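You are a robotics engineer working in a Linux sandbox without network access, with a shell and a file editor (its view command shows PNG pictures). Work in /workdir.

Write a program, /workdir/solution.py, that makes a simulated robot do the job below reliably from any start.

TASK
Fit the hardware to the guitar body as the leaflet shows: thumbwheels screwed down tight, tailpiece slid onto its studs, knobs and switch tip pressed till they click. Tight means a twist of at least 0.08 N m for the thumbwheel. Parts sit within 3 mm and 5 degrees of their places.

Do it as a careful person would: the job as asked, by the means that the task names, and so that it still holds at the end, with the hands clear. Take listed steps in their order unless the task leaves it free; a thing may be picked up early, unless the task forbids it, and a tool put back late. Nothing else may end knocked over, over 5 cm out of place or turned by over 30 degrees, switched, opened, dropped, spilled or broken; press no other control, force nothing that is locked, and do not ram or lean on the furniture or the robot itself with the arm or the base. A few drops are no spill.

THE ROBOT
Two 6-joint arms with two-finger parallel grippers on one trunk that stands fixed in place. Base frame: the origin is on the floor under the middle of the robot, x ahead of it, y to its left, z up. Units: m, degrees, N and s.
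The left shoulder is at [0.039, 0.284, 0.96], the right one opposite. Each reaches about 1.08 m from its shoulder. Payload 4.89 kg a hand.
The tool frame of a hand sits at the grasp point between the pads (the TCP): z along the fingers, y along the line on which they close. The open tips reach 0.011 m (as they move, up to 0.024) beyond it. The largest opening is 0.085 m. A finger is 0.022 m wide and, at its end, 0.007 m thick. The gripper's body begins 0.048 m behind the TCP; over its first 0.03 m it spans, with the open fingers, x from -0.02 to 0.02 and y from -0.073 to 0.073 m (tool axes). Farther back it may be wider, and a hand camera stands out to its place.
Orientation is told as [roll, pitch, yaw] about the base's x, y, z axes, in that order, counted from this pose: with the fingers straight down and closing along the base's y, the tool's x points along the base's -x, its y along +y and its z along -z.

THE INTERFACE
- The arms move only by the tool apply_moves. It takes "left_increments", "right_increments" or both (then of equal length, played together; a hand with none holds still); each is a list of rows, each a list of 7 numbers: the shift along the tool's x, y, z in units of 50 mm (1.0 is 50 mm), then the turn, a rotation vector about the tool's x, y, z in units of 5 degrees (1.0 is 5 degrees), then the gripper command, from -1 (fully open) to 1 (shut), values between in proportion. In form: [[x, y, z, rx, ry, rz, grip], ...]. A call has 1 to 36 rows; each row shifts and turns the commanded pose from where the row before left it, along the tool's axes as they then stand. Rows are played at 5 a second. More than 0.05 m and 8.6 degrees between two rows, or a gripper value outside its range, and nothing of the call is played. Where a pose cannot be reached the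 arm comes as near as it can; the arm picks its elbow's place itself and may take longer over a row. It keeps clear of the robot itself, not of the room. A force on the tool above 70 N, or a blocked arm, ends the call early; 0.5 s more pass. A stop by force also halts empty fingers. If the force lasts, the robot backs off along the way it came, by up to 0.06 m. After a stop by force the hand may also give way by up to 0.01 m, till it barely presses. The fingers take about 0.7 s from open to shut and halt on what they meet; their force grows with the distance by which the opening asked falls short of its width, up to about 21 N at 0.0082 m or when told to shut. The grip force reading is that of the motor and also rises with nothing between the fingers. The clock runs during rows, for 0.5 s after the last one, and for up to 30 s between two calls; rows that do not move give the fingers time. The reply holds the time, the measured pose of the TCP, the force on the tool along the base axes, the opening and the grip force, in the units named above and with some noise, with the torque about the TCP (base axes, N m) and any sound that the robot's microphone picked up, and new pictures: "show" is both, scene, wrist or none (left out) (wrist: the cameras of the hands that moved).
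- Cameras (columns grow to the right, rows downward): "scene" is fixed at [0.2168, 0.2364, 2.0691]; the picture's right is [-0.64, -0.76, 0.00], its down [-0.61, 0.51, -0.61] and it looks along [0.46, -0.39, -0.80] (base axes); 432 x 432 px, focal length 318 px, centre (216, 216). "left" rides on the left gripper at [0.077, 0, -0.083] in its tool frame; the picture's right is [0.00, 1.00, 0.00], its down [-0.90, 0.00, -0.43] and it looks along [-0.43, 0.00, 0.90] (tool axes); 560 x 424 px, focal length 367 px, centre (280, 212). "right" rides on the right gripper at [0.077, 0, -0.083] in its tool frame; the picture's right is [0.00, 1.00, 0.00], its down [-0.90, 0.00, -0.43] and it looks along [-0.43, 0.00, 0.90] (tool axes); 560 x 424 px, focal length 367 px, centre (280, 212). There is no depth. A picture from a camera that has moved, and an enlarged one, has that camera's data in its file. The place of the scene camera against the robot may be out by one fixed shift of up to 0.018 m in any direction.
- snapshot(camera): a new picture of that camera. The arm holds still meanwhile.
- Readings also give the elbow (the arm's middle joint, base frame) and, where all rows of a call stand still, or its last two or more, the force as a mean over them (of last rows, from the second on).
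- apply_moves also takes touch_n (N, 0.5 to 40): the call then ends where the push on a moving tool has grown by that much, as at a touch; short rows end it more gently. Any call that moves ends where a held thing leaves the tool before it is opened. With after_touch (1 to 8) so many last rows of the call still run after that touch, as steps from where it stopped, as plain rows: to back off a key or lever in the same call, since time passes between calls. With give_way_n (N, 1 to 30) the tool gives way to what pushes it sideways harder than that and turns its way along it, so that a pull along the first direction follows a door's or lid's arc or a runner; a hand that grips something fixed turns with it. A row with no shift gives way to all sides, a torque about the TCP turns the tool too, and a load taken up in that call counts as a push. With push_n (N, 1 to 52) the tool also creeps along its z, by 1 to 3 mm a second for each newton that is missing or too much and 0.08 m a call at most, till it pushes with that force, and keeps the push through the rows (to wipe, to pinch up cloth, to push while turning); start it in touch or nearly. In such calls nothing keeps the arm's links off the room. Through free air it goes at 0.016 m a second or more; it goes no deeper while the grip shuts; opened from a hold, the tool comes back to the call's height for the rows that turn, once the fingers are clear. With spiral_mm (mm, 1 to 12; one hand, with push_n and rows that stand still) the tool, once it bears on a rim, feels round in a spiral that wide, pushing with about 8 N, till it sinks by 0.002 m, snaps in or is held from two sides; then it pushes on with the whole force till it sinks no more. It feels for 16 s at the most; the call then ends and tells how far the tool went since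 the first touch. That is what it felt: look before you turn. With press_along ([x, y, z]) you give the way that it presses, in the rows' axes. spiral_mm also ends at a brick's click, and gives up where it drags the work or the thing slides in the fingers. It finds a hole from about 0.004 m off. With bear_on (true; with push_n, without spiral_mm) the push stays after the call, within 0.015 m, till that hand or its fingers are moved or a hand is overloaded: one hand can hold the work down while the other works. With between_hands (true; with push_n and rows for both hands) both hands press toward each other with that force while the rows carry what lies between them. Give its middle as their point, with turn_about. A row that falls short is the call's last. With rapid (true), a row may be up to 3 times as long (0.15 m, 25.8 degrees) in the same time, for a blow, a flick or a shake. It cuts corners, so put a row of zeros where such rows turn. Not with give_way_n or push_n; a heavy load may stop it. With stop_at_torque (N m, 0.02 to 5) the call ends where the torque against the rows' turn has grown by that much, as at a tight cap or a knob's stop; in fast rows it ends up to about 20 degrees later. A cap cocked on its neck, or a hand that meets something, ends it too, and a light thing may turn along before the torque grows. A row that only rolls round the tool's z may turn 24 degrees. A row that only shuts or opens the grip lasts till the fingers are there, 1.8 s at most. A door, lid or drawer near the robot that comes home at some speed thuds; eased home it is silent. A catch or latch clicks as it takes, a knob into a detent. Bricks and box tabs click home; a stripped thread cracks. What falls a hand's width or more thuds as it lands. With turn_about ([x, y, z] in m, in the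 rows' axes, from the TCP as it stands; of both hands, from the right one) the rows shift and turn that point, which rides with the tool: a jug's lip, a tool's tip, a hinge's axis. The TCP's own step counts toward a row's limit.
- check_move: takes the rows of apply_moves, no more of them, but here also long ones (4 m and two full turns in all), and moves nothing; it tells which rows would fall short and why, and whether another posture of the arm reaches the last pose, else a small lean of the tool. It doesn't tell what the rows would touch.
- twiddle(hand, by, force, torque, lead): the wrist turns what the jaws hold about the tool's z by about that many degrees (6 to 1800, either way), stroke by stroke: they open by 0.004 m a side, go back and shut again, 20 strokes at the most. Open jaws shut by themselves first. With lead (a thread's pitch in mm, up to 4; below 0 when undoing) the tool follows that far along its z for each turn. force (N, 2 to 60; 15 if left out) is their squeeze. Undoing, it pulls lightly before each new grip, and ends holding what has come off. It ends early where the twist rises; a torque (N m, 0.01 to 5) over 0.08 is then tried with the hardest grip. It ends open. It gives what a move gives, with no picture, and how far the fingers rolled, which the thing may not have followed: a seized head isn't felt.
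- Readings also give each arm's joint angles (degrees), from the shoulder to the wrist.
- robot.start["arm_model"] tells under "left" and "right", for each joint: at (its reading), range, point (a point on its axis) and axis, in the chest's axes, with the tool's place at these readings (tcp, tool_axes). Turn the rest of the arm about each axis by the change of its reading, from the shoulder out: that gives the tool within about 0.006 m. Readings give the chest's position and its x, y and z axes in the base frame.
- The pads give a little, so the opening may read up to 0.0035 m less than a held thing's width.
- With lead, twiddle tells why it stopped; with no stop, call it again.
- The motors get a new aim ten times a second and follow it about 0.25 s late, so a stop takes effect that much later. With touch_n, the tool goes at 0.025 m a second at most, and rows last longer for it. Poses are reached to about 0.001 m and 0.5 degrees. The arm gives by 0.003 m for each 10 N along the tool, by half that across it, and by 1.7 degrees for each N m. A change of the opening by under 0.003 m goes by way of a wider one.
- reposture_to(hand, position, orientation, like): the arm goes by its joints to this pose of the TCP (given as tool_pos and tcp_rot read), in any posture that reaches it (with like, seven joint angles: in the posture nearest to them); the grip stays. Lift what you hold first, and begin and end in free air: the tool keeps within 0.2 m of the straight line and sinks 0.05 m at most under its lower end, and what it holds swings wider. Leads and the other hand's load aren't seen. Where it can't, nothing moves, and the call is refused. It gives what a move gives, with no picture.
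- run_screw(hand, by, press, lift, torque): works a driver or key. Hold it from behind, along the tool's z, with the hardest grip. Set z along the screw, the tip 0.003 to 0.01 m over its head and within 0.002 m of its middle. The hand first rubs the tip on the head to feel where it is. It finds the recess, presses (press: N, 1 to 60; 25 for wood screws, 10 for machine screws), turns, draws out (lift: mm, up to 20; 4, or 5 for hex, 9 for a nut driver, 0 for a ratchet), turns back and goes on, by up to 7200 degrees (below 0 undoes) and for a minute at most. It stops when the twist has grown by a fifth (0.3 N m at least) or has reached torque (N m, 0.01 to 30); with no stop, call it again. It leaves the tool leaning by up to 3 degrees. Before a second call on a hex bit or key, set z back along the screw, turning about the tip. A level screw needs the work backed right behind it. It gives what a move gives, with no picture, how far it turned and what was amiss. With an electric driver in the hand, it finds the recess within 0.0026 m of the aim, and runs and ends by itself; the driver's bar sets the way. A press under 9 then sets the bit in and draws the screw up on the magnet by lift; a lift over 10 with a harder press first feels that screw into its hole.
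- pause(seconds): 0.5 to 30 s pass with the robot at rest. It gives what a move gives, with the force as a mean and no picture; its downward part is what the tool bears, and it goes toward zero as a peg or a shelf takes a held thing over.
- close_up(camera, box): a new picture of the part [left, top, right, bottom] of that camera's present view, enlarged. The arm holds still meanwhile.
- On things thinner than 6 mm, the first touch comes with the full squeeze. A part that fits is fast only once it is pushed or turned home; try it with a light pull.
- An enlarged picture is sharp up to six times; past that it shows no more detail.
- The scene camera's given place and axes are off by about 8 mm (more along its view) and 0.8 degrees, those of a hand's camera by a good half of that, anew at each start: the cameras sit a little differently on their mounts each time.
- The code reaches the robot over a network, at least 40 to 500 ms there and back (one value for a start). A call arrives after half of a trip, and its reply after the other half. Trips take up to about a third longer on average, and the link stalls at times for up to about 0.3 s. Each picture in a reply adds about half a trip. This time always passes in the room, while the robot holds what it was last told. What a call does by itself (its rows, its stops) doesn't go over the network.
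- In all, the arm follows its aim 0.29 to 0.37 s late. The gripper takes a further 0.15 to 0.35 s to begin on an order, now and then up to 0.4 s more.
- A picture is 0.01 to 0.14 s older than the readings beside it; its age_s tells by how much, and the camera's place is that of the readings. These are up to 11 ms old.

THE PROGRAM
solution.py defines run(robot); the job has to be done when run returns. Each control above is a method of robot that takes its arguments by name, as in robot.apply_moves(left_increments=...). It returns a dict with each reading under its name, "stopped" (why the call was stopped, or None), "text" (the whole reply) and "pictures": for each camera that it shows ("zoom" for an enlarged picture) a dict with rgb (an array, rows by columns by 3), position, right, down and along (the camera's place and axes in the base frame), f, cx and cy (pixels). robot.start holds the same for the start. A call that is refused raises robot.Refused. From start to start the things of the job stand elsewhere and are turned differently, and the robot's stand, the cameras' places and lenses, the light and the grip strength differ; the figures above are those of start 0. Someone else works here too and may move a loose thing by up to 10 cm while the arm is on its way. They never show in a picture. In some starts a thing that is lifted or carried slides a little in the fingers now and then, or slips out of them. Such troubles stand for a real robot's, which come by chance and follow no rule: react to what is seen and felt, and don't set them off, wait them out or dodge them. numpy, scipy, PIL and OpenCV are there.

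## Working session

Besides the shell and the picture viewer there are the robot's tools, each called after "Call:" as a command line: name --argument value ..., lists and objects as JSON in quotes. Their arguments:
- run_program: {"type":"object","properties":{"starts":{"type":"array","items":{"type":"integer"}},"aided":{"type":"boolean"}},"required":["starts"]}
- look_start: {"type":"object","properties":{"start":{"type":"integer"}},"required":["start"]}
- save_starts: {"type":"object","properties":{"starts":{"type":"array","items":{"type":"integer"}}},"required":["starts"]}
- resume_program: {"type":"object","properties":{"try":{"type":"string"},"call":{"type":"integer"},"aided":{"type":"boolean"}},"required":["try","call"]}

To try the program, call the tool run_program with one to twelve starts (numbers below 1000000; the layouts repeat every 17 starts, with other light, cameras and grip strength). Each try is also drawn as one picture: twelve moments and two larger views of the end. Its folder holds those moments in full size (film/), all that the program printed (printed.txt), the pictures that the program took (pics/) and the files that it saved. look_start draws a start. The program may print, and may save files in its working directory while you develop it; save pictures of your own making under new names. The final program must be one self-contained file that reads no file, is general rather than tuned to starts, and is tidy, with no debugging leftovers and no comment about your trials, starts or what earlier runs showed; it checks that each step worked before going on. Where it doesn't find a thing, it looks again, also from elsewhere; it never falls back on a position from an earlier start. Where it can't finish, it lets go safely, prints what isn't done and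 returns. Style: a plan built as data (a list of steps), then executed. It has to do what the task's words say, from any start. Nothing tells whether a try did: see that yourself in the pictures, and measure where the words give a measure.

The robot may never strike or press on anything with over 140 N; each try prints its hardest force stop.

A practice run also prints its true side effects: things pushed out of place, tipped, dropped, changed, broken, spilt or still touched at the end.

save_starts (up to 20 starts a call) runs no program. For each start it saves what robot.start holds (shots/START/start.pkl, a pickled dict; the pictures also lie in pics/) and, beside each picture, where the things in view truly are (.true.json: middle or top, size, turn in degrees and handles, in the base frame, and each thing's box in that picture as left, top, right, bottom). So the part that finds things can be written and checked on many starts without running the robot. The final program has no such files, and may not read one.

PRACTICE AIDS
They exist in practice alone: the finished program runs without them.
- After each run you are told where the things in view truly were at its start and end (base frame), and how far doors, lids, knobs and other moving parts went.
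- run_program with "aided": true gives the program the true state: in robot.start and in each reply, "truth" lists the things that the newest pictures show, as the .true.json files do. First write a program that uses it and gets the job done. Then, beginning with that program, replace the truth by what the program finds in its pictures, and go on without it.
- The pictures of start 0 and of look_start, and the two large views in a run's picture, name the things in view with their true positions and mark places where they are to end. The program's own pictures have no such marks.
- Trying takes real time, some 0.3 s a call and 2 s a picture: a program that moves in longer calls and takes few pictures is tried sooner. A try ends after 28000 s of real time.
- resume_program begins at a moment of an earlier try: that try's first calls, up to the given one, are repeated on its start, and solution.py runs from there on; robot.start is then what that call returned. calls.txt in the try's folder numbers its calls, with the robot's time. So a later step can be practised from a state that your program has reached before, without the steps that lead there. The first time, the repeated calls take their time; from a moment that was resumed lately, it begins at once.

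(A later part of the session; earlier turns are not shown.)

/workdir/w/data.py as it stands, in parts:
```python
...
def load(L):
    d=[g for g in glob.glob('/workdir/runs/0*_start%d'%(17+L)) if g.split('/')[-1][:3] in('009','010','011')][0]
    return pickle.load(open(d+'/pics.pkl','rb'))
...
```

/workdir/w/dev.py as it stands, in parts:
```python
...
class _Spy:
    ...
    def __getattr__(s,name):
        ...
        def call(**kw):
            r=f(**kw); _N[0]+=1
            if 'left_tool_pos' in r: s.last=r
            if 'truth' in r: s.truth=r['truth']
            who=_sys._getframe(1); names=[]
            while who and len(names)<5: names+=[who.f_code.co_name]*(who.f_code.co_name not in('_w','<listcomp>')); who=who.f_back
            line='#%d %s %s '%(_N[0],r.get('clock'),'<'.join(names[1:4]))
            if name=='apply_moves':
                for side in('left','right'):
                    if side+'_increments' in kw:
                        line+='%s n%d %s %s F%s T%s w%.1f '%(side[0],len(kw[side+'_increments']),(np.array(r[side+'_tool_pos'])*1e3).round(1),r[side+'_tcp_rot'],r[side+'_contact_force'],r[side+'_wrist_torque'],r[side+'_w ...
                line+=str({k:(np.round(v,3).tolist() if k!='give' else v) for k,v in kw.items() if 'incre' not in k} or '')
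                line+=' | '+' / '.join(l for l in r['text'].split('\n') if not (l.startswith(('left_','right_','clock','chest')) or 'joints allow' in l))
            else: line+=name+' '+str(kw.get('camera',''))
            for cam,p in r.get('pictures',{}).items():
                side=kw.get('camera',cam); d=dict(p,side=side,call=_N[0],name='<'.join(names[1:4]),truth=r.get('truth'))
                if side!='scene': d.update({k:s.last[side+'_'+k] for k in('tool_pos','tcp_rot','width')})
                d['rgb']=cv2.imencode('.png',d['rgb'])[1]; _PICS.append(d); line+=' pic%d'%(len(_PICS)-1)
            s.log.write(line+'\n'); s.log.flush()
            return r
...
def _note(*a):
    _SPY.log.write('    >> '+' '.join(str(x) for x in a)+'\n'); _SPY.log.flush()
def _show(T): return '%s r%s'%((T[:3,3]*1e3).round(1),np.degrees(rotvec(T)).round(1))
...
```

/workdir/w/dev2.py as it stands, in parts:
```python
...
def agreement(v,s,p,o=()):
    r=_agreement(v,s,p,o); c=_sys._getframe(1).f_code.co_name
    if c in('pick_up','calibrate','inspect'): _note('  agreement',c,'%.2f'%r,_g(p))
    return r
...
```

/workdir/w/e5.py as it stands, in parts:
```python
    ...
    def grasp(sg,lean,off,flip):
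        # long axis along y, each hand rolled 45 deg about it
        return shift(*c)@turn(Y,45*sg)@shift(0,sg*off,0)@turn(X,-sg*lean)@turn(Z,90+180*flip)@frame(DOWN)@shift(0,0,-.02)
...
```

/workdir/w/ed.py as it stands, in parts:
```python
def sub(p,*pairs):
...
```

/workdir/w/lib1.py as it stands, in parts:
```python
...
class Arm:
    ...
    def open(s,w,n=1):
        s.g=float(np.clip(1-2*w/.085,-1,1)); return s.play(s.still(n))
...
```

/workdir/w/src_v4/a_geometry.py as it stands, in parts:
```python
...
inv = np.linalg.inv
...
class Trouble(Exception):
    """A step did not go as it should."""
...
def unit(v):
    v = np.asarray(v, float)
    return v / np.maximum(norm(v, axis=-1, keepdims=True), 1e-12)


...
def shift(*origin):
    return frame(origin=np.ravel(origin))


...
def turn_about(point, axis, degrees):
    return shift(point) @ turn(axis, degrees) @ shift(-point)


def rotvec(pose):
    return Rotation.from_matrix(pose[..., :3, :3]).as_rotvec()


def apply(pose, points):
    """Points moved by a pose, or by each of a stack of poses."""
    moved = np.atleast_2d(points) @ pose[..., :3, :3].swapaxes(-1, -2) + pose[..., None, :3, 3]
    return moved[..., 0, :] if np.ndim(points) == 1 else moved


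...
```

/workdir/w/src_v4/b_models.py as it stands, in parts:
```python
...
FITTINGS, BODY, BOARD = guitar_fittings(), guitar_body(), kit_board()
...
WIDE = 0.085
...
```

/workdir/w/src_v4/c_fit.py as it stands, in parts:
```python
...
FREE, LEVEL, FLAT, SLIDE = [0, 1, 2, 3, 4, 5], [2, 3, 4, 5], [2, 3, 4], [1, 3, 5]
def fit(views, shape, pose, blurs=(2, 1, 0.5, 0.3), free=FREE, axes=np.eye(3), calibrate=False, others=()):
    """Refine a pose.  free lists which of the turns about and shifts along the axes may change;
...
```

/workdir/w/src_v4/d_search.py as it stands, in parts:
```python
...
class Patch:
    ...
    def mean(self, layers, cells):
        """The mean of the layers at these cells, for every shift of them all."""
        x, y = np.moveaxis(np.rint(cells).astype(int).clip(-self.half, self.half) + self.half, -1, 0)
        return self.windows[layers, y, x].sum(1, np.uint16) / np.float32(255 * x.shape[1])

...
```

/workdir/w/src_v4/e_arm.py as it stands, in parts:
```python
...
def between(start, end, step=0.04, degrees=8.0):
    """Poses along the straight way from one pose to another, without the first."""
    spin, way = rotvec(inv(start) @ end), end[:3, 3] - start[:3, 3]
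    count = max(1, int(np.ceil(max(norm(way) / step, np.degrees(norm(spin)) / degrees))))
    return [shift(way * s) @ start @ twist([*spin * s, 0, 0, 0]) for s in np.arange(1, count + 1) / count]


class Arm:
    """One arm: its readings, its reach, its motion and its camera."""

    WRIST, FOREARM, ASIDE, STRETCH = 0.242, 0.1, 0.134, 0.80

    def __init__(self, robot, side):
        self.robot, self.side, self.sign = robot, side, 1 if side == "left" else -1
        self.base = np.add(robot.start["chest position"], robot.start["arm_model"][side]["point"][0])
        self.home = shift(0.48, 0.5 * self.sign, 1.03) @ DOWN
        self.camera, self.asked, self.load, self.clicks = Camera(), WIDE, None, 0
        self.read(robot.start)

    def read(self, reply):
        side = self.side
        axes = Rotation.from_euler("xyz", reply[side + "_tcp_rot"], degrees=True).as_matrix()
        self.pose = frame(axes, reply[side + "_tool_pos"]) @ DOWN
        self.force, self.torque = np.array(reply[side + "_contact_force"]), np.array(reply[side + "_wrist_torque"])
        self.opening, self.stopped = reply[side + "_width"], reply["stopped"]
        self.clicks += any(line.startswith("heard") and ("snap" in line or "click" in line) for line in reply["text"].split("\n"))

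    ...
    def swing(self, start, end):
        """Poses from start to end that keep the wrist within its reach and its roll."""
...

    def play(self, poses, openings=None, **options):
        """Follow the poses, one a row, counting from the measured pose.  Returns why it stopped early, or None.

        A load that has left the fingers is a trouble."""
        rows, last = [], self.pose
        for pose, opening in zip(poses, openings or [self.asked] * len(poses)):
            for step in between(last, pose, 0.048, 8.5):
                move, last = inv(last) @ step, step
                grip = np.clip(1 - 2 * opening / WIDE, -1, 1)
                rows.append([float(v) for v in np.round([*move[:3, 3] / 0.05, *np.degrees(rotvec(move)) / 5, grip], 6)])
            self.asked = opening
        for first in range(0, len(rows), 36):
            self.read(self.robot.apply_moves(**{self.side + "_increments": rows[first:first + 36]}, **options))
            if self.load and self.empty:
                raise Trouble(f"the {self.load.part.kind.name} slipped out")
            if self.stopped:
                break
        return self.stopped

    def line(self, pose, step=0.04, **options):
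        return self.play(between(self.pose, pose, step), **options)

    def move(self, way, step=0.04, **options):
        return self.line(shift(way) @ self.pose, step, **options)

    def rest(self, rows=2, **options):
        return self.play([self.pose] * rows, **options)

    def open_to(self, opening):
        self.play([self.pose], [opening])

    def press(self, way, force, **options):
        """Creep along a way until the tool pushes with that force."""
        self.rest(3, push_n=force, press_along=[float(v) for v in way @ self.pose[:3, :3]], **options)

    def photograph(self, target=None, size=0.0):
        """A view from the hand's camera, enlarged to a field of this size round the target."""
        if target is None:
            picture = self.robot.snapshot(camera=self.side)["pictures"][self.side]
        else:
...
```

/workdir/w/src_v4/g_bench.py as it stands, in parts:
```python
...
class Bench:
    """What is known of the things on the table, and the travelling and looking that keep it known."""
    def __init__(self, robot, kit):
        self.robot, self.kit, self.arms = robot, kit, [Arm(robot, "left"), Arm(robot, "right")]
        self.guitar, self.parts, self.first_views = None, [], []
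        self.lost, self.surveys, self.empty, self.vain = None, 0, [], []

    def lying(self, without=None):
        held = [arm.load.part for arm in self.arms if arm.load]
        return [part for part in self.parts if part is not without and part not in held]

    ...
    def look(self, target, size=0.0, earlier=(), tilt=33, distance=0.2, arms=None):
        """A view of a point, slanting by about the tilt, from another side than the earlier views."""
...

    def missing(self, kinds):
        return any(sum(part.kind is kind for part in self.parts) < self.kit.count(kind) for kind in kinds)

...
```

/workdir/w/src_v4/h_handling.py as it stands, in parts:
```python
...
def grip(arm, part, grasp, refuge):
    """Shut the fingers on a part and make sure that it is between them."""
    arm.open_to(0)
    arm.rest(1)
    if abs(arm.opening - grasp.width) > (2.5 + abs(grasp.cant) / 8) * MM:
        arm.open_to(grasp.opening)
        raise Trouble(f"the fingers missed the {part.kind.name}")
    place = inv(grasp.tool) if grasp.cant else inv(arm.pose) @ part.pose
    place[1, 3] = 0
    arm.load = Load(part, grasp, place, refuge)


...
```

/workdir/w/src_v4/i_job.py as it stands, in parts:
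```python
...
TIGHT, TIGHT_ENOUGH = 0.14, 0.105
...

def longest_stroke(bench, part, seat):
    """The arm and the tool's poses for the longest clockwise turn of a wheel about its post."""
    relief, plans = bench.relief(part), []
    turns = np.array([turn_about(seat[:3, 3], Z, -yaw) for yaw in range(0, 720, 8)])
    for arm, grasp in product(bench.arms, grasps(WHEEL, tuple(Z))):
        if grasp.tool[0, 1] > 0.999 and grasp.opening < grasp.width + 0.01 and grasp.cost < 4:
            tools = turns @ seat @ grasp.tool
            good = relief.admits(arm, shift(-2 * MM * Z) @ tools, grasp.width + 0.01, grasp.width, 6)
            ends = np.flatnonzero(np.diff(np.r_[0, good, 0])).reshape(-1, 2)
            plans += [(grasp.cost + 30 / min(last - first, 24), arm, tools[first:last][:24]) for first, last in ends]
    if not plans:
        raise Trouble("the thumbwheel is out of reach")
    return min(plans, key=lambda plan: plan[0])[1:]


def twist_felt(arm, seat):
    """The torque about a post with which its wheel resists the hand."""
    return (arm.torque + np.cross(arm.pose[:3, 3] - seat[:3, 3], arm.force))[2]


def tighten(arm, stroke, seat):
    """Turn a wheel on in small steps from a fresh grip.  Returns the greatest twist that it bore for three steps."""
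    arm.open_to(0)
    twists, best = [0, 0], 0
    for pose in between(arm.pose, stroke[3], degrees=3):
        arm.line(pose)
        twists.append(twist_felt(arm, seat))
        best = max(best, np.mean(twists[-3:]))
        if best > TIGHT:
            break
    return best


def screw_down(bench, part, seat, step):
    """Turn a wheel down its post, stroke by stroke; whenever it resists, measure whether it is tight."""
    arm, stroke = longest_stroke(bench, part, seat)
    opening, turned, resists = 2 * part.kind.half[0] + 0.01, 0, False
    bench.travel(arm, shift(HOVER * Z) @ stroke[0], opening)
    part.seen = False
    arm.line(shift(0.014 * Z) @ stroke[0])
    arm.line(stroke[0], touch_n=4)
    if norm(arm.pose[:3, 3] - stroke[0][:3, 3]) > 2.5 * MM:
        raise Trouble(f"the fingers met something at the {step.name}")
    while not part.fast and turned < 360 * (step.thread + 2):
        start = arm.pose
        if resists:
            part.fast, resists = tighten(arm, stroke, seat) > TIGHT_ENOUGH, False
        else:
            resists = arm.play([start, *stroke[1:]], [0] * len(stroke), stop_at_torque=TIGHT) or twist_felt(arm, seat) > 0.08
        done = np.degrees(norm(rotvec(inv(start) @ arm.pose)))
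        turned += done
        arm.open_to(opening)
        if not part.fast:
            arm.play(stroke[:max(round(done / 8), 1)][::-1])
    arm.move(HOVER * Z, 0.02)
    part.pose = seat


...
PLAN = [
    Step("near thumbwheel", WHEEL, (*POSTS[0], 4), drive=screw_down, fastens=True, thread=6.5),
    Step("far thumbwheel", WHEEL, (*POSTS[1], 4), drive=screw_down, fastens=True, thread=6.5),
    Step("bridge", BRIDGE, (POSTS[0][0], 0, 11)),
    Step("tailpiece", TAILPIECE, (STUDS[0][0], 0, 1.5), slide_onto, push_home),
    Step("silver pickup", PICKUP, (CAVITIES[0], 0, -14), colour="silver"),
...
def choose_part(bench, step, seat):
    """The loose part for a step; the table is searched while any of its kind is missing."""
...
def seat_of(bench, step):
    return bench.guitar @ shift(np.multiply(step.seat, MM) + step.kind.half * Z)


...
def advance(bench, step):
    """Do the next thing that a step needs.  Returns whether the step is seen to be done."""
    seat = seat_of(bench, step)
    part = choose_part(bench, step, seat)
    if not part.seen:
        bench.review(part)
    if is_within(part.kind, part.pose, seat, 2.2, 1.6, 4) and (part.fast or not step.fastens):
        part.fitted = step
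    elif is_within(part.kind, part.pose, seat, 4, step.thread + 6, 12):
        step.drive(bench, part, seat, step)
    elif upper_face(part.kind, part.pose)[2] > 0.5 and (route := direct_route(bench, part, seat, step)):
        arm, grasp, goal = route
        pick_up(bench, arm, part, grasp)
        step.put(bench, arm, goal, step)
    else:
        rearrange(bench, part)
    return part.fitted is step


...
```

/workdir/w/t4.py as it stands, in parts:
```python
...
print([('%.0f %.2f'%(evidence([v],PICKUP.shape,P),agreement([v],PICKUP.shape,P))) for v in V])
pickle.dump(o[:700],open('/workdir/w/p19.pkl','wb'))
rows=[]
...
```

```bash
cd /workdir; cat w/ed.py; cat > w/e6.py <<'EOF'
import sys; sys.path.insert(0,'/workdir/w')
from ed import sub
sub('src/e_arm.py',
('''    """One arm: its readings, its reach, its motion and its camera."""
''','''    """One arm: its readings, its reach, its motion and its camera.  pose is measured; aim is commanded."""
'''),
('''        self.read(robot.start)

''','''        self.read(robot.start)
        self.aim = self.pose

'''),
(('    def play(self, poses','    def press(self, way'),
'''    def play(self, poses, openings=None, **options):
        """Follow the poses, one a row.  Returns why it stopped early, or None.

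        A load that has left the fingers is a trouble."""
        rows, aims = [], [self.aim]
        for pose, opening in zip(poses, openings or [self.asked] * len(poses)):
            for step in between(aims[-1], pose, 0.048, 8.5):
                move, grip = inv(aims[-1]) @ step, np.clip(1 - 2 * opening / WIDE, -1, 1)
                rows.append([float(v) for v in np.round([*move[:3, 3] / 0.05, *np.degrees(rotvec(move)) / 5, grip], 6)])
                aims.append(step)
            self.asked = opening
        for first in range(0, len(rows), 36):
            reply = self.robot.apply_moves(**{self.side + "_increments": rows[first:first + 36]}, **options)
            self.read(reply)
            self.aim = aims[first:first + 37][-1]
            if "on the row's line" in reply["text"]:
                way = unit((self.aim - aims[first])[:3, 3])
                self.aim = shift(way * (way @ (self.pose - self.aim)[:3, 3])) @ self.aim
            elif self.stopped or "push_n" in options:
                self.aim = self.pose
            if self.load and self.empty:
                raise Trouble(f"the {self.load.part.kind.name} slipped out")
            if self.stopped:
                break
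        return self.stopped

    def line(self, pose, step=0.04, **options):
        return self.play(between(self.aim, pose, step), **options)

    def move(self, way, step=0.04, **options):
        return self.line(shift(way) @ self.aim, step, **options)

    def rest(self, rows=2, **options):
        return self.play([self.aim] * rows, **options)

    def open_to(self, opening):
        self.play([self.aim], [opening])

'''))
sub('src/g_bench.py',
('''    def missing(self, kinds):
''','''    def follow_guitar(self):
        """Measure the guitar's place anew, since it may slide a little under the hands, with what is fitted to it."""
        views = []
        for x in (-0.135, -0.135, 0.02):
            views.append(self.look(apply(self.guitar, x * X), 0, views[-1:], tilt=25))
        others = [(part.kind.shape, part.pose) for part in self.lying()]
        pose = fit(views, FITTINGS, self.guitar, (3, 2, 1, 0.5, 0.3), FLAT, others=others)
        if agreement(views, FITTINGS, pose, others) > 0.3:
            for part in self.parts:
                if part.fitted:
                    part.pose = pose @ inv(self.guitar) @ part.pose
            self.guitar = pose
        self.pushed = False

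    def missing(self, kinds):
'''),
('''        self.guitar, self.parts, self.first_views = None, [], []
''','''        self.guitar, self.pushed, self.parts, self.first_views = None, False, [], []
'''))
sub('src/i_job.py',
(('def tighten(','def screw_down('),
'''def clockwise(pose, seat, angles):
    """A pose turned clockwise about a post by each of the angles."""
    return np.array([turn_about(seat[:3, 3], Z, -degrees) @ pose for degrees in angles])


def tighten(arm, seat):
    """Turn the held wheel on in small steps.  Returns the greatest twist that it bore for three steps."""
    twists, best = [0, 0], 0
    for pose in clockwise(arm.pose, seat, range(3, 25, 3)):
        arm.line(pose)
        twists.append(twist_felt(arm, seat))
        best = max(best, np.mean(twists[-3:]))
        if best > TIGHT:
            break
    return best


'''),
('''        start = arm.pose
        if resists:
            part.fast, resists = tighten(arm, stroke, seat) > TIGHT_ENOUGH, False
        else:
            resists = arm.play([start, *stroke[1:]], [0] * len(stroke), stop_at_torque=TIGHT) or twist_felt(arm, seat) > 0.08
''','''        arm.open_to(0)
        start = arm.pose
        if resists:
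            part.fast, resists = tighten(arm, seat) > TIGHT_ENOUGH, False
        else:
            stopped = arm.play(clockwise(start, seat, 8 * np.arange(len(stroke))), stop_at_torque=TIGHT)
            resists = stopped or twist_felt(arm, seat) > 0.08
'''),
('''    turns = np.array([turn_about(seat[:3, 3], Z, -yaw) for yaw in range(0, 720, 8)])
''','''    turns = clockwise(seat, seat, range(0, 720, 8))
'''),
('''tools = turns @ seat @ grasp.tool''','''tools = turns @ grasp.tool'''),
('''    seat = seat_of(bench, step)
    part = choose_part(bench, step, seat)
''','''    if bench.pushed:
        bench.follow_guitar()
    seat = seat_of(bench, step)
    part = choose_part(bench, step, seat)
'''),
('''        step.drive(bench, part, seat, step)
''','''        bench.pushed = True
        step.drive(bench, part, seat, step)
'''))
EOF
python w/e6.py
python - <<'EOF'
import re
s=open('/workdir/src/i_job.py').read()
a=s.index('def clockwise('); b=s.index('def tighten(')
f=s[a:b]; s=s[:a]+s[b:]
s=s.replace('def longest_stroke(',f+'def longest_stroke(')
open('/workdir/src/i_job.py','w').write(s)
EOF
cat >> w/dev2.py <<'EOF'
_pl=Arm.play
def _play(s,*a,**k):
    try: return _pl(s,*a,**k)
    finally: _SPY.log.write('    ~ %s %s\n'%(((s.pose-s.aim)[:3,3]*1e3).round(1),np.degrees(rotvec(s.pose@inv(s.aim))).round(1)))
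Arm.play=_play
_fg=Bench.follow_guitar
def _follow(b):
    old=b.guitar; _fg(b); _note('FOLLOW',_show(inv(old)@b.guitar))
Bench.follow_guitar=_follow
EOF
sed -i "s/c in('pick_up','calibrate','inspect')/c in('pick_up','calibrate','inspect','follow_guitar')/" w/dev2.py
sed -i "s/not in('_w','<listcomp>')/not in('_w','<listcomp>','_play','_follow')/" w/dev.py
cat > w/x3.py <<'EOF'
del PLAN[3:]
_bi2=Bench.__init__
EOF
grep -n "arm.pose\|giver.pose\|taker.pose" src/g_bench.py src/h_handling.py src/i_job.py | cut -c1-170
```

```text
def sub(p,*pairs):
    p='/workdir/'+p; s=open(p).read()
    for a,b in pairs:
        if isinstance(a,tuple):
            i=s.index(a[0]); j=s.index(a[1],i) if a[1] else len(s); s=s[:i]+b+s[j:]
        else:
            assert a in s,(p,a); s=s.replace(a,b)
    open(p,'w').write(s)
src/g_bench.py:64:        path = np.array([arm.pose, *arm.swing(arm.pose, goal)])
src/g_bench.py:74:        rise = [path[0]] if path[0, 2, 3] > arm.pose[2, 3] else []
src/g_bench.py:77:        if stopped or norm(arm.pose[:3, 3] - goal[:3, 3]) > 0.02:
src/g_bench.py:81:        if norm(arm.pose[:3, 3] - arm.home[:3, 3]) > 0.03:
src/h_handling.py:67:    view = arm.photograph(apply(arm.pose, place[:3, 3]), 2 * kind.radius + 0.03)
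src/h_handling.py:70:    poses = [fit([view], kind.shape, arm.pose @ slip @ place, (2, 1, 0.5, 0.3), SLIDE, arm.pose[:3, :3]) for slip in slips]
src/h_handling.py:73:    return inv(arm.pose) @ pose, agreement([view], kind.shape, pose)
src/h_handling.py:83:    place = inv(grasp.tool) if grasp.cant else inv(arm.pose) @ part.pose
src/h_handling.py:111:    if norm(arm.pose[:3, 3] - tool[:3, 3]) > 2.5 * MM:
src/h_handling.py:132:    return goal[:3, 3] - (arm.pose @ arm.load.place)[:3, 3]
src/h_handling.py:144:    load.part.pose, load.part.seen = arm.pose @ load.place, False
src/h_handling.py:228:    part.pose = giver.pose @ giver.load.place
src/h_handling.py:234:        if norm(taker.pose[:3, 3] - tool[:3, 3]) > 3 * MM:
src/h_handling.py:241:    giver.line(giver.pose @ shift(-0.08 * Z), 0.02)
src/h_handling.py:341:    pose, arm.load = arm.pose @ arm.load.place, None
src/i_job.py:79:    return (arm.torque + np.cross(arm.pose[:3, 3] - seat[:3, 3], arm.force))[2]
src/i_job.py:85:    for pose in clockwise(arm.pose, seat, range(3, 25, 3)):
src/i_job.py:102:    if norm(arm.pose[:3, 3] - stroke[0][:3, 3]) > 2.5 * MM:
src/i_job.py:106:        start = arm.pose
src/i_job.py:112:        done = np.degrees(norm(rotvec(inv(start) @ arm.pose)))
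```

```bash
cd /workdir; python - <<'EOF'
import sys; sys.path.insert(0,'/workdir/w')
from ed import sub
sub('src/g_bench.py',("np.array([arm.pose, *arm.swing(arm.pose, goal)])","np.array([arm.aim, *arm.swing(arm.aim, goal)])"),("path[0, 2, 3] > arm.pose[2, 3]","path[0, 2, 3] > arm.aim[2, 3]"))
sub('src/h_handling.py',("giver.line(giver.pose @","giver.line(giver.aim @"))
EOF
echo "del PLAN[3:]" > w/x3.py; w/build.sh
```

```text
1972 solution.py
```

Call:
run_program --starts '[59,61,55,66]'

```text
start 59: the program ran to its end; ended at 1569 s after 591 calls; force stops 0; side effects: none; picture: runs/021_start59/film.png
truly, at the start (base frame, m): cream pickup middle [0.795, 0.264, 0.767], turned 80.0 degrees; black pickup middle [0.621, 0.19, 0.767], turned 159.0 degrees; silver pickup middle [0.695, 0.458, 0.753], turned -1.0 degrees; saddle bridge middle [0.905, -0.331, 0.761], turned 29.0 degrees; tailpiece middle [0.765, -0.408, 0.757], turned 177.0 degrees; thumbwheel middle [0.655, -0.255, 0.765], turned -90.0 degrees; thumbwheel middle [0.655, -0.325, 0.765], turned -90.0 degrees; dome knob middle [0.599, -0.031, 0.749], turned 66.0 degrees; dome knob middle [0.689, -0.367, 0.763], turned -70.0 degrees; switch tip middle [0.647, -0.401, 0.749], turned -99.0 degrees; guitar body middle [0.835, 0.015, 0.786], turned -90.0 degrees
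truly, at the end (base frame, m): silver pickup middle [0.695, 0.458, 0.753], turned -1.0 degrees; saddle bridge middle [0.905, -0.331, 0.761], turned 29.0 degrees; tailpiece middle [0.765, -0.409, 0.756], turned 177.0 degrees; thumbwheel middle [0.798, 0.068, 0.804], turned -33.0 degrees; thumbwheel middle [0.872, 0.068, 0.81], turned 0.0 degrees; dome knob middle [0.689, -0.367, 0.763], turned -70.0 degrees; switch tip middle [0.647, -0.401, 0.749], turned -99.0 degrees
truly, parts that move: white gift box right side turns from 90 (shut) to 0 (open) degrees: -0 at the start, -0 to -0 on the way, -0 at the end; white gift box right back ear turns from 90 (shut) to 0 (open) degrees: 0 at the start, 0 to 0 on the way, 0 at the end
near thumbwheel: the fingers met something at the thumbwheel
near thumbwheel: the fingers met something at the thumbwheel
far thumbwheel: the fingers met something at the far thumbwheel
far thumbwheel: the fingers met something at the far thumbwheel
far thumbwheel: the fingers met something at the far thumbwheel
far thumbwheel: the fingers met something at the far thumbwheel
far thumbwheel: the fingers met something at the far thumbwheel
far thumbwheel: the fingers met something at the far thumbwheel
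far thumbwheel: the fingers met something at the far thumbwheel
far thumbwheel: the fingers met something at the far thumbwheel
far thumbwheel: the fingers met something at the far thumbwheel
far thumbwheel: the fingers met something at the far thumbwheel
far thumbwheel: the fingers met something at the far thumbwheel
far thumbwheel: the fingers met something at the far thumbwheel
far thumbwheel: the fingers met something at the far thumbwheel
far thumbwheel: the fingers met something at the far thumbwheel
far thumbwheel: the fingers met something at the far thumbwheel
far thumbwheel: the fingers met something at the far thumbwheel
far thumbwheel: the fingers met something at the far thumbwheel
far thumbwheel: the fingers met something at the far thumbwheel
far thumbwheel: the fingers met something at the far thumbwheel
the far thumbwheel could not be fitted
Not done: far thumbwheel, bridge, tailpiece, silver pickup, black pickup, cream pickup, switch tip, first knob, second knob
real 1387 cpu 148 sim 1569.2 pics 192

start 61: the program ran to its end; ended at 2208 s after 826 calls; force stops 0; side effects: none; picture: runs/021_start61/film.png
truly, at the start (base frame, m): cream pickup middle [0.755, 0.254, 0.767], turned -84.0 degrees; black pickup middle [0.649, 0.116, 0.753], turned -174.0 degrees; silver pickup middle [0.781, 0.327, 0.767], turned -54.0 degrees; saddle bridge middle [0.916, -0.383, 0.766], turned -124.0 degrees; tailpiece middle [0.648, -0.341, 0.747], turned -8.0 degrees; thumbwheel middle [0.705, -0.305, 0.765], turned -90.0 degrees; thumbwheel middle [0.705, -0.375, 0.765], turned -90.0 degrees; dome knob middle [0.97, -0.292, 0.763], turned -91.0 degrees; dome knob middle [0.919, -0.286, 0.763], turned -85.0 degrees; switch tip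 middle [0.629, -0.219, 0.749], turned 143.0 degrees
truly, at the end (base frame, m): cream pickup middle [0.755, 0.254, 0.767], turned -84.0 degrees; black pickup middle [0.649, 0.116, 0.753], turned -174.0 degrees; silver pickup middle [0.781, 0.327, 0.767], turned -54.0 degrees; saddle bridge middle [0.884, 0.016, 0.814], turned -90.0 degrees; tailpiece middle [0.719, -0.094, 0.761], turned 2.0 degrees; thumbwheel middle [0.847, 0.016, 0.804], turned -33.0 degrees; thumbwheel middle [0.921, 0.016, 0.804], turned -14.0 degrees; dome knob middle [0.919, -0.286, 0.763], turned -85.0 degrees; switch tip middle [0.629, -0.219, 0.749], turned 143.0 degrees
far thumbwheel: the fingers met something at the far thumbwheel
far thumbwheel: the fingers met something at the far thumbwheel
far thumbwheel: the fingers met something at the far thumbwheel
far thumbwheel: the fingers met something at the far thumbwheel
far thumbwheel: the fingers met something at the far thumbwheel
far thumbwheel: the fingers met something at the far thumbwheel
far thumbwheel: the fingers met something at the far thumbwheel
tailpiece: the fingers met something at the tailpiece
tailpiece: the fingers met something at the tailpiece
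tailpiece: the fingers met something at the tailpiece
tailpiece: the fingers met something at the tailpiece
tailpiece: the fingers met something at the tailpiece
tailpiece: the fingers met something at the tailpiece
tailpiece: the fingers met something at the tailpiece
tailpiece: the fingers met something at the tailpiece
tailpiece: the fingers met something at the tailpiece
tailpiece: the fingers met something at the tailpiece
tailpiece: the fingers met something at the tailpiece
tailpiece: the fingers met something at the tailpiece
tailpiece: the fingers met something at the tailpiece
tailpiece: the fingers met something at the tailpiece
tailpiece: the fingers met something at the tailpiece
tailpiece: the fingers met something at the tailpiece
tailpiece: the fingers met something at the tailpiece
tailpiece: the fingers met something at the tailpiece
tailpiece: the fingers met something at the tailpiece
the tailpiece could not be fitted
Not done: tailpiece, silver pickup, black pickup, cream pickup, switch tip, first knob, second knob
real 2698 cpu 234 sim 2207.6 pics 220

start 55: the program ran to its end; ended at 2622 s after 1049 calls; force stops 0; side effects: none; picture: runs/021_start55/film.png
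truly, at the start (base frame, m): cream pickup middle [0.807, 0.26, 0.767], turned 87.0 degrees; black pickup middle [0.782, 0.374, 0.753], turned 92.0 degrees; silver pickup middle [0.685, 0.216, 0.767], turned -153.0 degrees; saddle bridge middle [0.809, -0.323, 0.761], turned 52.0 degrees; tailpiece middle [0.651, -0.31, 0.749], turned -20.0 degrees; thumbwheel middle [0.705, -0.305, 0.765], turned -90.0 degrees; thumbwheel middle [0.705, -0.375, 0.765], turned -90.0 degrees; dome knob middle [0.676, -0.21, 0.763], turned 6.0 degrees; dome knob middle [0.959, -0.395, 0.763], turned -105.0 degrees; switch tip middle [0.652, -0.404, 0.749], turned 131.0 degrees
truly, at the end (base frame, m): cream pickup middle [0.884, -0.141, 0.795], turned 91.0 degrees; black pickup middle [0.883, -0.093, 0.795], turned 92.0 degrees; silver pickup middle [0.881, -0.045, 0.795], turned -89.0 degrees; saddle bridge middle [0.879, 0.017, 0.814], turned 92.0 degrees; tailpiece middle [0.878, 0.066, 0.804], turned -89.0 degrees; thumbwheel middle [0.843, 0.016, 0.804], turned -59.0 degrees; thumbwheel middle [0.917, 0.018, 0.804], turned -13.0 degrees; dome knob middle [0.774, 0.031, 0.809], turned 72.0 degrees; dome knob middle [0.78, 0.096, 0.809], turned 160.0 degrees; switch tip middle [0.974, -0.159, 0.812], turned -2.0 degrees
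near thumbwheel: the fingers met something at the thumbwheel
near thumbwheel: the fingers met something at the thumbwheel
far thumbwheel: the fingers met something at the far thumbwheel
far thumbwheel: the fingers met something at the far thumbwheel
far thumbwheel: the fingers met something at the far thumbwheel
tailpiece: the fingers met something at the tailpiece
tailpiece: the fingers met something at the tailpiece
tailpiece: the fingers met something at the tailpiece
tailpiece: the fingers met something at the tailpiece
tailpiece: the fingers met something at the tailpiece
tailpiece: the fingers met something at the tailpiece
tailpiece: the fingers met something at the tailpiece
tailpiece: the fingers met something at the tailpiece
tailpiece: the fingers met something at the tailpiece
silver pickup: the fingers met something at the pickup
silver pickup: the fingers met something at the pickup
silver pickup: the fingers met something at the pickup
switch tip: the fingers met something at the switch tip
switch tip: the fingers met something at the switch tip
switch tip: the fingers met something at the switch tip
second knob: the knob slipped out
second knob: the knob is not where it was
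second knob: the fingers met something at the knob
All the hardware is fitted.
real 3093 cpu 292 sim 2622.2 pics 288

start 66: the program ran to its end; ended at 1454 s after 600 calls; force stops 0; side effects: none; picture: runs/021_start66/film.png
truly, at the start (base frame, m): cream pickup middle [0.832, 0.277, 0.767], turned 58.0 degrees; black pickup middle [0.673, 0.315, 0.764], turned -164.0 degrees; silver pickup middle [0.654, 0.088, 0.762], turned 154.0 degrees; saddle bridge middle [0.939, -0.399, 0.764], turned 93.0 degrees; tailpiece middle [0.803, -0.474, 0.761], turned -76.0 degrees; thumbwheel middle [0.705, -0.355, 0.765], turned -90.0 degrees; thumbwheel middle [0.705, -0.425, 0.765], turned -90.0 degrees; dome knob middle [0.691, -0.122, 0.763], turned -112.0 degrees; dome knob middle [0.819, -0.412, 0.763], turned -74.0 degrees; switch tip middle [0.656, -0.506, 0.749], turned -19.0 degrees
truly, at the end (base frame, m): cream pickup middle [0.832, 0.277, 0.767], turned 58.0 degrees; black pickup middle [0.673, 0.318, 0.764], turned -165.0 degrees; silver pickup middle [0.652, 0.088, 0.762], turned 157.0 degrees; saddle bridge middle [0.939, -0.402, 0.761], turned 91.0 degrees; tailpiece middle [0.803, -0.474, 0.761], turned -76.0 degrees; dome knob middle [0.691, -0.122, 0.763], turned -112.0 degrees; switch tip middle [0.656, -0.506, 0.749], turned -19.0 degrees
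far thumbwheel: the fingers met something at the thumbwheel
far thumbwheel: the fingers met something at the thumbwheel
far thumbwheel: the fingers met something at the thumbwheel
bridge: the fingers met something at the bridge
bridge: the fingers met something at the bridge
bridge: the fingers met something at the bridge
bridge: the fingers met something at the bridge
bridge: the fingers met something at the bridge
bridge: the fingers met something at the bridge
bridge: the fingers met something at the bridge
bridge: the fingers met something at the bridge
bridge: the fingers met something at the bridge
bridge: the fingers met something at the bridge
bridge: the fingers met something at the bridge
bridge: the fingers met something at the bridge
bridge: the fingers met something at the bridge
bridge: the fingers met something at the bridge
bridge: the fingers met something at the bridge
bridge: the fingers met something at the bridge
bridge: the fingers met something at the bridge
bridge: the fingers met something at the bridge
bridge: the fingers met something at the bridge
bridge: the fingers met something at the bridge
the bridge could not be fitted
Not done: bridge, tailpiece, silver pickup, black pickup, cream pickup, switch tip, first knob, second knob
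real 1524 cpu 143 sim 1454.2 pics 172
```

```bash
cd /workdir; grep -B1 "^    ~" runs/021_start59/spy.txt | grep -v "^--" | paste - - | awk -F'\t' '{split($1,a," "); print a[1],a[3],a[4],a[5],$2, (index($1,"stopped")?"STOP":"")}' | sed -n '1,400p' | awk 'NR<30 || (NR>88 && NR<215)' | cut -c1-120
```

```text
#1 travel<look_ahead<locate_guitar l n7     ~ [ 0.4 -1.  -0.6] [ 0.1 -0.1  0.1] 
#3 travel<look_ahead<locate_guitar r n5     ~ [ 2.4  0.2 -0.8] [-0.   0.1 -0. ] 
#5 travel<park<travel r n8     ~ [1.9 0.1 0.3] [ 0.1  0.1 -0.2] 
#6 travel<look<locate_guitar l n13     ~ [-0.3  1.7  0. ] [-0.2 -0.  -0. ] 
#8 travel<park<travel l n18     ~ [1.6 0.3 0.7] [-0.1 -0.1  0.1] 
#9 travel<look<locate_guitar r n11     ~ [ 2.6  0.  -1.8] [-0.1  0.1 -0. ] 
#11 travel<varied_views<calibrate r n9     ~ [2.3 1.6 0.3] [-0.1 -0.1  0. ] 
#13 travel<varied_views<calibrate r n22     ~ [-0.3  0.3  0.4] [0.  0.2 0.1] 
#15 travel<varied_views<calibrate r n14     ~ [ 1.  -0.2  0.3] [0.1 0.1 0.1] 
#17 travel<varied_views<calibrate r n26     ~ [-0.6 -0.4  1. ] [-0.  -0.   0.1] 
#19 travel<varied_views<calibrate r n16     ~ [0.  1.1 0.4] [-0.1 -0.2  0.2] 
#21 travel<varied_views<calibrate r n16     ~ [-1.9 -0.6  0.9] [-0.  -0.1  0.1] 
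#23 travel<park<travel r n17     ~ [-0.9  2.6 -2.6] [ 0.  0. -0.] 
#24 travel<varied_views<calibrate l n17     ~ [-3.3 -1.1  0. ] [-0.2  0.1 -0. ] 
#26 travel<varied_views<calibrate l n22     ~ [-0.7  0.2 -0.3] [-0.   0.1 -0. ] 
#28 travel<varied_views<calibrate l n9     ~ [-0.6  1.6 -0.9] [ 0.2  0.  -0. ] 
#30 travel<varied_views<calibrate l n12     ~ [-0.6  0.8 -0.3] [-0.  -0.1  0. ] 
#32 travel<varied_views<calibrate l n23     ~ [-0.3 -0.4  0.5] [-0.  -0.1 -0.1] 
#34 travel<varied_views<calibrate l n17     ~ [ 0.2 -0.9  0.3] [ 0.1  0.1 -0. ] 
#36 travel<look<overviews l n8     ~ [ 1.4 -0.3 -0.3] [-0.2  0.  -0.2] 
#38 travel<look<overviews l n5     ~ [ 4.8  1.  -1.1] [0.  0.2 0. ] 
#40 travel<look<overviews l n5     ~ [3.4 1.6 0.3] [-0.   0.1 -0.1] 
#42 travel<look<overviews l n6     ~ [-1.2  0.3  0.6] [0.1 0.  0.1] 
#44 travel<look<overviews l n7     ~ [ 1.6 -1.2 -2.2] [ 0.1 -0.1 -0.1] 
#46 travel<look<overviews l n6     ~ [-0.5 -4.1 -0.1] [-0.1 -0.1 -0.1] 
#48 travel<park<travel l n26     ~ [-0.2  0.3  0.8] [-0.   0.  -0.2] 
#49 travel<look<overviews r n15     ~ [ 0.  -2.  -1.7] [-0.1 -0.1  0. ] 
#51 travel<look<overviews r n6     ~ [-0.2  0.7  0.8] [0.1 0.2 0.1] 
#53 travel<look<overviews r n6     ~ [ 3.7 -1.7 -2.8] [ 0.  -0.1  0.1] 
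#159 travel<carry<lower_into r n10     ~ [ 1.2  2.5 -1.9] [-0.  -0.  -0.1] 
#161 line<carry<lower_into r n1     ~ [ 2.   2.8 -2. ] [-0.  -0.  -0.1] 
#162 line<lower_into<advance r n1     ~ [ 1.2  2.1 -0.8] [ 0.  -0.1 -0.1] 
#163 line<descend<lower_into r n1     ~ [0.6 1.7 0. ] [-0.  -0.  -0.1] STOP
#164 rest<press<lower_into r n3     ~ [0. 0. 0.] [ 0. -0.  0.] STOP
#165 open_to<open_hand<release r n1     ~ [0.  0.  0.1] [ 0.  -0.1 -0.1] 
#166 line<move<release r n2     ~ [ 0.8 -0.7  1.2] [ 0.  -0.1 -0.1] 
#167 travel<park<travel r n18     ~ [1.  0.9 0.8] [-0.2 -0.1 -0. ] 
#168 travel<look<review l n15     ~ [-3.7 -2.6 -0.4] [-0.1  0.2 -0.1] 
#170 travel<look<review l n12     ~ [-0.4 -1.1  3.1] [ 0.   0.1 -0. ] 
#172 travel<look<review l n15     ~ [-1.2 -1.2  1.3] [-0.   0.1 -0.1] 
#174 travel<screw_down<advance l n6     ~ [-0.6 -0.4  1.3] [-0.4  0.2 -0. ] 
#175 line<screw_down<advance l n1     ~ [-1.8 -0.3  1. ] [-0.3  0.1 -0. ] 
#176 line<screw_down<advance l n1     ~ [-1.9 -0.5 -0.1] [-0.3  0.1 -0. ] 
#177 open_to<screw_down<advance l n1     ~ [-0.8  0.8  0.3] [-0.1 -0.   0.1] 
#178 screw_down<advance<advance l n24     ~ [-0.   0.4 -0.4] [-0.1  0.6  0.3] 
#179 open_to<screw_down<advance l n1     ~ [ 0.6 -1.5  0.2] [-0.3  0.4  0. ] 
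#180 screw_down<advance<advance l n23     ~ [-0.1 -0.8  0.9] [-0.4  0.  -0.1] 
#181 open_to<screw_down<advance l n1     ~ [ 0.4 -0.3  0.9] [-0.3 -0.  -0.1] 
#182 screw_down<advance<advance l n24     ~ [0. 0. 0.] [-0. -0.  0.] STOP
#183 open_to<screw_down<advance l n1     ~ [0.  0.1 0. ] [-0.   0.   0.1] 
#184 screw_down<advance<advance l n23     ~ [-0.4 -0.8 -0.6] [ 0.2 -0.1  0.3] 
#185 open_to<screw_down<advance l n1     ~ [ 0.4 -0.1 -0.7] [ 0.2 -0.1  0.2] 
#186 line<tighten<screw_down l n1     ~ [0. 0. 0.] [0.  0.  0.4] 
#187 line<tighten<screw_down l n1     ~ [-0.1  0.   0. ] [-0.1 -0.1  0.2] 
#188 line<tighten<screw_down l n1     ~ [-0.1  0.1  0. ] [-0.2 -0.1  0.4] 
#189 line<tighten<screw_down l n1     ~ [-0.2  0.1  0. ] [-0.2 -0.2  0.2] 
#190 line<tighten<screw_down l n1     ~ [-0.2  0.1  0. ] [-0.2 -0.2  0.3] 
#191 line<tighten<screw_down l n1     ~ [-0.3  0.1  0. ] [-0.3 -0.2  0.5] 
#192 line<tighten<screw_down l n1     ~ [-0.2  0.   0. ] [-0.1 -0.   0.4] 
#193 line<tighten<screw_down l n1     ~ [-0.2  0.1  0. ] [-0.2 -0.1  0.4] 
#194 open_to<screw_down<advance l n1     ~ [-0.2  0.   0. ] [-0.1  0.   0.4] 
#195 screw_down<advance<advance l n3     ~ [-0.2 -0.1  0.7] [ 0.  -0.1  0.2] 
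#196 open_to<screw_down<advance l n1     ~ [-0.1  0.   0.6] [ 0.  -0.1  0.2] 
#197 screw_down<advance<advance l n24     ~ [-0.4  0.4 -0.6] [-0.1  0.1  0.3] 
#198 open_to<screw_down<advance l n1     ~ [-0.4  0.4 -0.6] [-0.1  0.1  0.2] 
#199 screw_down<advance<advance l n23     ~ [-1.3 -0.7  0.9] [0.1 0.1 0.3] 
#200 open_to<screw_down<advance l n1     ~ [-0.7  0.6  0.8] [0.1 0.  0.3] 
#201 screw_down<advance<advance l n24     ~ [-0.5  0.6 -0.5] [-0.1 -0.1  0.4] 
#202 open_to<screw_down<advance l n1     ~ [-0.5  0.6 -0.5] [ 0.  -0.1  0.4] 
#203 screw_down<advance<advance l n23     ~ [-0.9 -0.2  0.2] [0.1 0.  0.3] 
#204 open_to<screw_down<advance l n1     ~ [-0.5  0.3  0.1] [0.1 0.  0.3] 
#205 screw_down<advance<advance l n24     ~ [-0.5  0.3 -0.3] [ 0.1 -0.1  0.1] 
#206 open_to<screw_down<advance l n1     ~ [-1.3 -0.4 -0.4] [ 0.1 -0.1  0.3] 
#207 screw_down<advance<advance l n23     ~ [0.4 0.2 0.5] [0.1 0.  0.2] 
#208 open_to<screw_down<advance l n1     ~ [ 0.2 -0.1  0.6] [0.1 0.1 0.2] 
#209 screw_down<advance<advance l n24     ~ [-0.2  0.5 -0.7] [ 0.  -0.   0.5] 
#210 open_to<screw_down<advance l n1     ~ [ 0.1  0.4 -0.5] [ 0.  -0.   0.5] 
#211 screw_down<advance<advance l n23     ~ [ 0.2 -0.6  0.5] [0.3 0.2 0.4] 
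#212 open_to<screw_down<advance l n1     ~ [ 0.5 -0.4  0.7] [0.3 0.1 0.4] 
#213 screw_down<advance<advance l n24     ~ [-0.5  0.5 -0.4] [ 0.  -0.   0.3] 
#214 open_to<screw_down<advance l n1     ~ [-0.7 -0.   0.2] [ 0.  -0.   0.3] 
#215 screw_down<advance<advance l n23     ~ [-0.3 -0.5 -0.3] [0.1 0.  0.4] 
#216 open_to<screw_down<advance l n1     ~ [ 0.2 -0.1  0.2] [0.1 0.  0.4] 
#217 screw_down<advance<advance l n24     ~ [-0.5  0.7 -0.7] [ 0.  -0.   0.5] 
#218 open_to<screw_down<advance l n1     ~ [-0.5  0.7 -0.6] [ 0.  -0.   0.5] 
#219 screw_down<advance<advance l n23     ~ [-0.4  1.2 -0.4] [ 0.4 -0.   0.2] 
#220 open_to<screw_down<advance l n1     ~ [-0.8  0.8 -0.2] [0.2 0.1 0.1] 
#221 screw_down<advance<advance l n24     ~ [-0.2  0.6 -0.6] [ 0.5 -0.1  0.3] 
#222 open_to<screw_down<advance l n1     ~ [-0.2  0.6 -0.6] [ 0.5 -0.1  0.2] 
#223 screw_down<advance<advance l n23     ~ [ 0.2 -0.4  0.1] [0.3 0.1 0.5] 
#224 open_to<screw_down<advance l n1     ~ [ 0.3 -0.3  0.2] [0.3 0.  0.5] 
#225 screw_down<advance<advance l n24     ~ [-0.3  0.2 -0.4] [0.5 0.1 0.1] 
#226 open_to<screw_down<advance l n1     ~ [-0.4  0.2 -0.5] [0.6 0.  0. ] 
#227 screw_down<advance<advance l n23     ~ [-0.9 -0.3 -0.2] [0.2 0.2 0.2] 
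#228 open_to<screw_down<advance l n1     ~ [-0.3  0.1 -0.3] [0.3 0.2 0.1] 
#229 screw_down<advance<advance l n24     ~ [-0.7  0.2 -0.5] [ 0.1 -0.1  0.4] 
#230 open_to<screw_down<advance l n1     ~ [-0.8  0.1 -0.9] [ 0.1 -0.1  0.4] 
#231 screw_down<advance<advance l n23     ~ [-1.1  1.   0.2] [0.1 0.  0.5] 
#232 open_to<screw_down<advance l n1     ~ [-1.2  0.9  0.3] [0.1 0.  0.4] 
#233 screw_down<advance<advance l n24     ~ [-0.6  0.5 -1.2] [ 0.1 -0.1  0.5] 
#234 open_to<screw_down<advance l n1     ~ [-0.7  0.6 -1.9] [ 0.4 -0.1  0.4] 
#235 screw_down<advance<advance l n23     ~ [-0.9  0.8  0.3] [0.3 0.1 0.4] 
#236 open_to<screw_down<advance l n1     ~ [-1.   0.7  0.4] [0.3 0.1 0.4] 
#237 line<tighten<screw_down l n1     ~ [-0.2  0.  -0.1] [ 0.4 -0.2  0.5] 
#238 line<tighten<screw_down l n1     ~ [-0.7  0.5  0.1] [ 0.3 -0.4  0.4] 
#239 line<tighten<screw_down l n1     ~ [-0.9  0.7  0.1] [ 0.3 -0.4  0.7] 
#240 line<tighten<screw_down l n1     ~ [-0.9  0.8  0.1] [ 0.3 -0.4  1.1] 
#241 open_to<screw_down<advance l n1     ~ [-0.8  0.8 -0.9] [ 0.4 -0.3  0.5] 
#242 line<move<screw_down l n2     ~ [-1.6  0.2 -1.2] [ 0.3 -0.4  0.5] 
#243 travel<look<follow_guitar l n3     ~ [-1.8  0.5  0.7] [ 0.5 -0.1  0.3] 
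#245 travel<look<follow_guitar l n9     ~ [-0.8  0.1  0.6] [0.6 0.  0.3] 
#247 travel<park<travel l n24     ~ [-5.  -4.6  2.8] [ 0.5 -0.1  0.3] 
#248 travel<look<follow_guitar r n16     ~ [ 2.3 -0.5 -0.3] [-0.1  0.1  0. ] 
#250 travel<park<travel r n16     ~ [1.9 3.3 1.8] [-0.2 -0.1 -0. ] 
#251 travel<look<review l n15     ~ [ 0.7 -2.6  2.9] [ 0.5 -0.1  0.5] 
#253 travel<look<review l n12     ~ [-0.5  1.1 -0.1] [ 0.3 -0.   0.3] 
#255 travel<look<review l n15     ~ [-1.4  1.2  0.6] [0.4 0.1 0.5] 
#257 travel<park<travel l n24     ~ [-5.3 -5.1  3. ] [ 0.4 -0.3  0.6] 
#258 travel<pick_up<pick_up r n18     ~ [ 0.4  0.5 -1.2] [-0.1  0.  -0.2] 
#260 line<pick_up<pick_up r n1     ~ [0.3 0.5 0.7] [-0.1  0.  -0.2] 
#261 line<pick_up<pick_up r n1     ~ [0.3 0.4 0.9] [ 0.   0.  -0.2] 
#262 open_to<grip<pick_up r n1     ~ [0.3 0.4 0.6] [ 0.   0.  -0.2] 
#263 rest<grip<pick_up r n1     ~ [0.3 0.4 0.7] [ 0.   0.  -0.2] 
#264 line<move<pick_up r n2     ~ [ 0.6 -1.4  0.1] [ 0.   0.  -0.2] 
#265 travel<carry<lower_into r n14     ~ [1.5 2.2 0.6] [-0.  -0.1 -0.2] 
#267 line<carry<lower_into r n1     ~ [1.5 1.8 0.8] [-0.  -0.1 -0.2] 
#268 line<lower_into<advance r n1     ~ [0.1 0.6 0.3] [-0.  -0.1 -0.2] 
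#269 line<descend<lower_into r n1     ~ [ 0.5 -0.1  0. ] [ 0.  -0.  -0.2] STOP
#270 rest<press<lower_into r n3     ~ [0. 0. 0.] [0. 0. 0.] STOP
#271 open_to<open_hand<release r n1     ~ [0. 0. 0.] [0. 0. 0.] 
#272 line<move<release r n2     ~ [-0.9 -1.3  0.1] [0. 0. 0.] 
#273 travel<park<travel r n19     ~ [ 2.2  0.6 -2.2] [ 0.1 -0.1  0.1] 
#274 travel<look<review l n17     ~ [-0.7 -3.7 -1.6] [ 0.3 -0.3  0.5] 
#276 travel<look<review l n10     ~ [-1.5 -0.3  1.9] [ 0.3 -0.1  0.6] 
#279 travel<look<review l n1     ~ [0.8 0.1 2.1] [ 0.5 -0.4  0.8] 
#281 travel<screw_down<advance l n6     ~ [ 1.  -0.9  3.7] [ 0.2 -0.3  0.6] 
#282 line<screw_down<advance l n1     ~ [0.7 1.1 3.8] [ 0.2 -0.4  0.6] 
#283 line<screw_down<advance l n1     ~ [0.4 1.4 3.4] [ 0.2 -0.3  0.6] 
#284 travel<look<follow_guitar l n4     ~ [ 1.3 -0.2  1.4] [ 0.4 -0.4  0.5] 
#286 travel<look<follow_guitar l n9     ~ [-1.2  1.2  2.6] [ 0.5 -0.4  0.6] 
#288 travel<park<travel l n24     ~ [-4.9 -3.1  1. ] [ 0.5 -0.3  0.5] 
#289 travel<look<follow_guitar r n16     ~ [ 2.5  0.7 -0.7] [-0.  -0.3 -0. ] 
#291 travel<park<travel r n16     ~ [-1.8 -0.2  3.1] [-0.2 -0.1 -0. ] 
#292 travel<look<review l n17     ~ [ 1.8 -0.   0.9] [ 0.2 -0.3  0.6] 
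#294 travel<look<review l n30     ~ [-0.6  0.5  2. ] [ 0.5 -0.4  0.4] 
#296 travel<look<review l n10     ~ [-1.1  1.4  2.4] [ 0.3 -0.3  0.4] 
#298 travel<screw_down<advance l n6     ~ [ 0.  -0.4  1.5] [ 0.2 -0.2  0.4] 
#299 line<screw_down<advance l n1     ~ [0.3 0.9 1.5] [ 0.2 -0.3  0.4] 
#300 line<screw_down<advance l n1     ~ [-0.7  1.1  2.6] [ 0.2 -0.3  0.4] 
#301 travel<look<follow_guitar l n4     ~ [-2.5  1.3  0.7] [ 0.6 -0.2  0.8] 
#303 travel<look<follow_guitar l n9     ~ [-1.3  0.1  2.8] [ 0.6 -0.5  0.4] 
#305 travel<park<travel l n24     ~ [-4.2 -4.6  2.9] [ 0.4 -0.3  0.7] 
#306 travel<look<follow_guitar r n16     ~ [-0.9 -0.6 -2.3] [ 0.3 -0.  -0.2] 
#308 travel<park<travel r n16     ~ [-1.7 -1.3 -1.6] [-0.2 -0.1 -0. ] 
#309 travel<look<review l n17     ~ [-1.7  1.  -0.3] [ 0.4 -0.2  0.6] 
```

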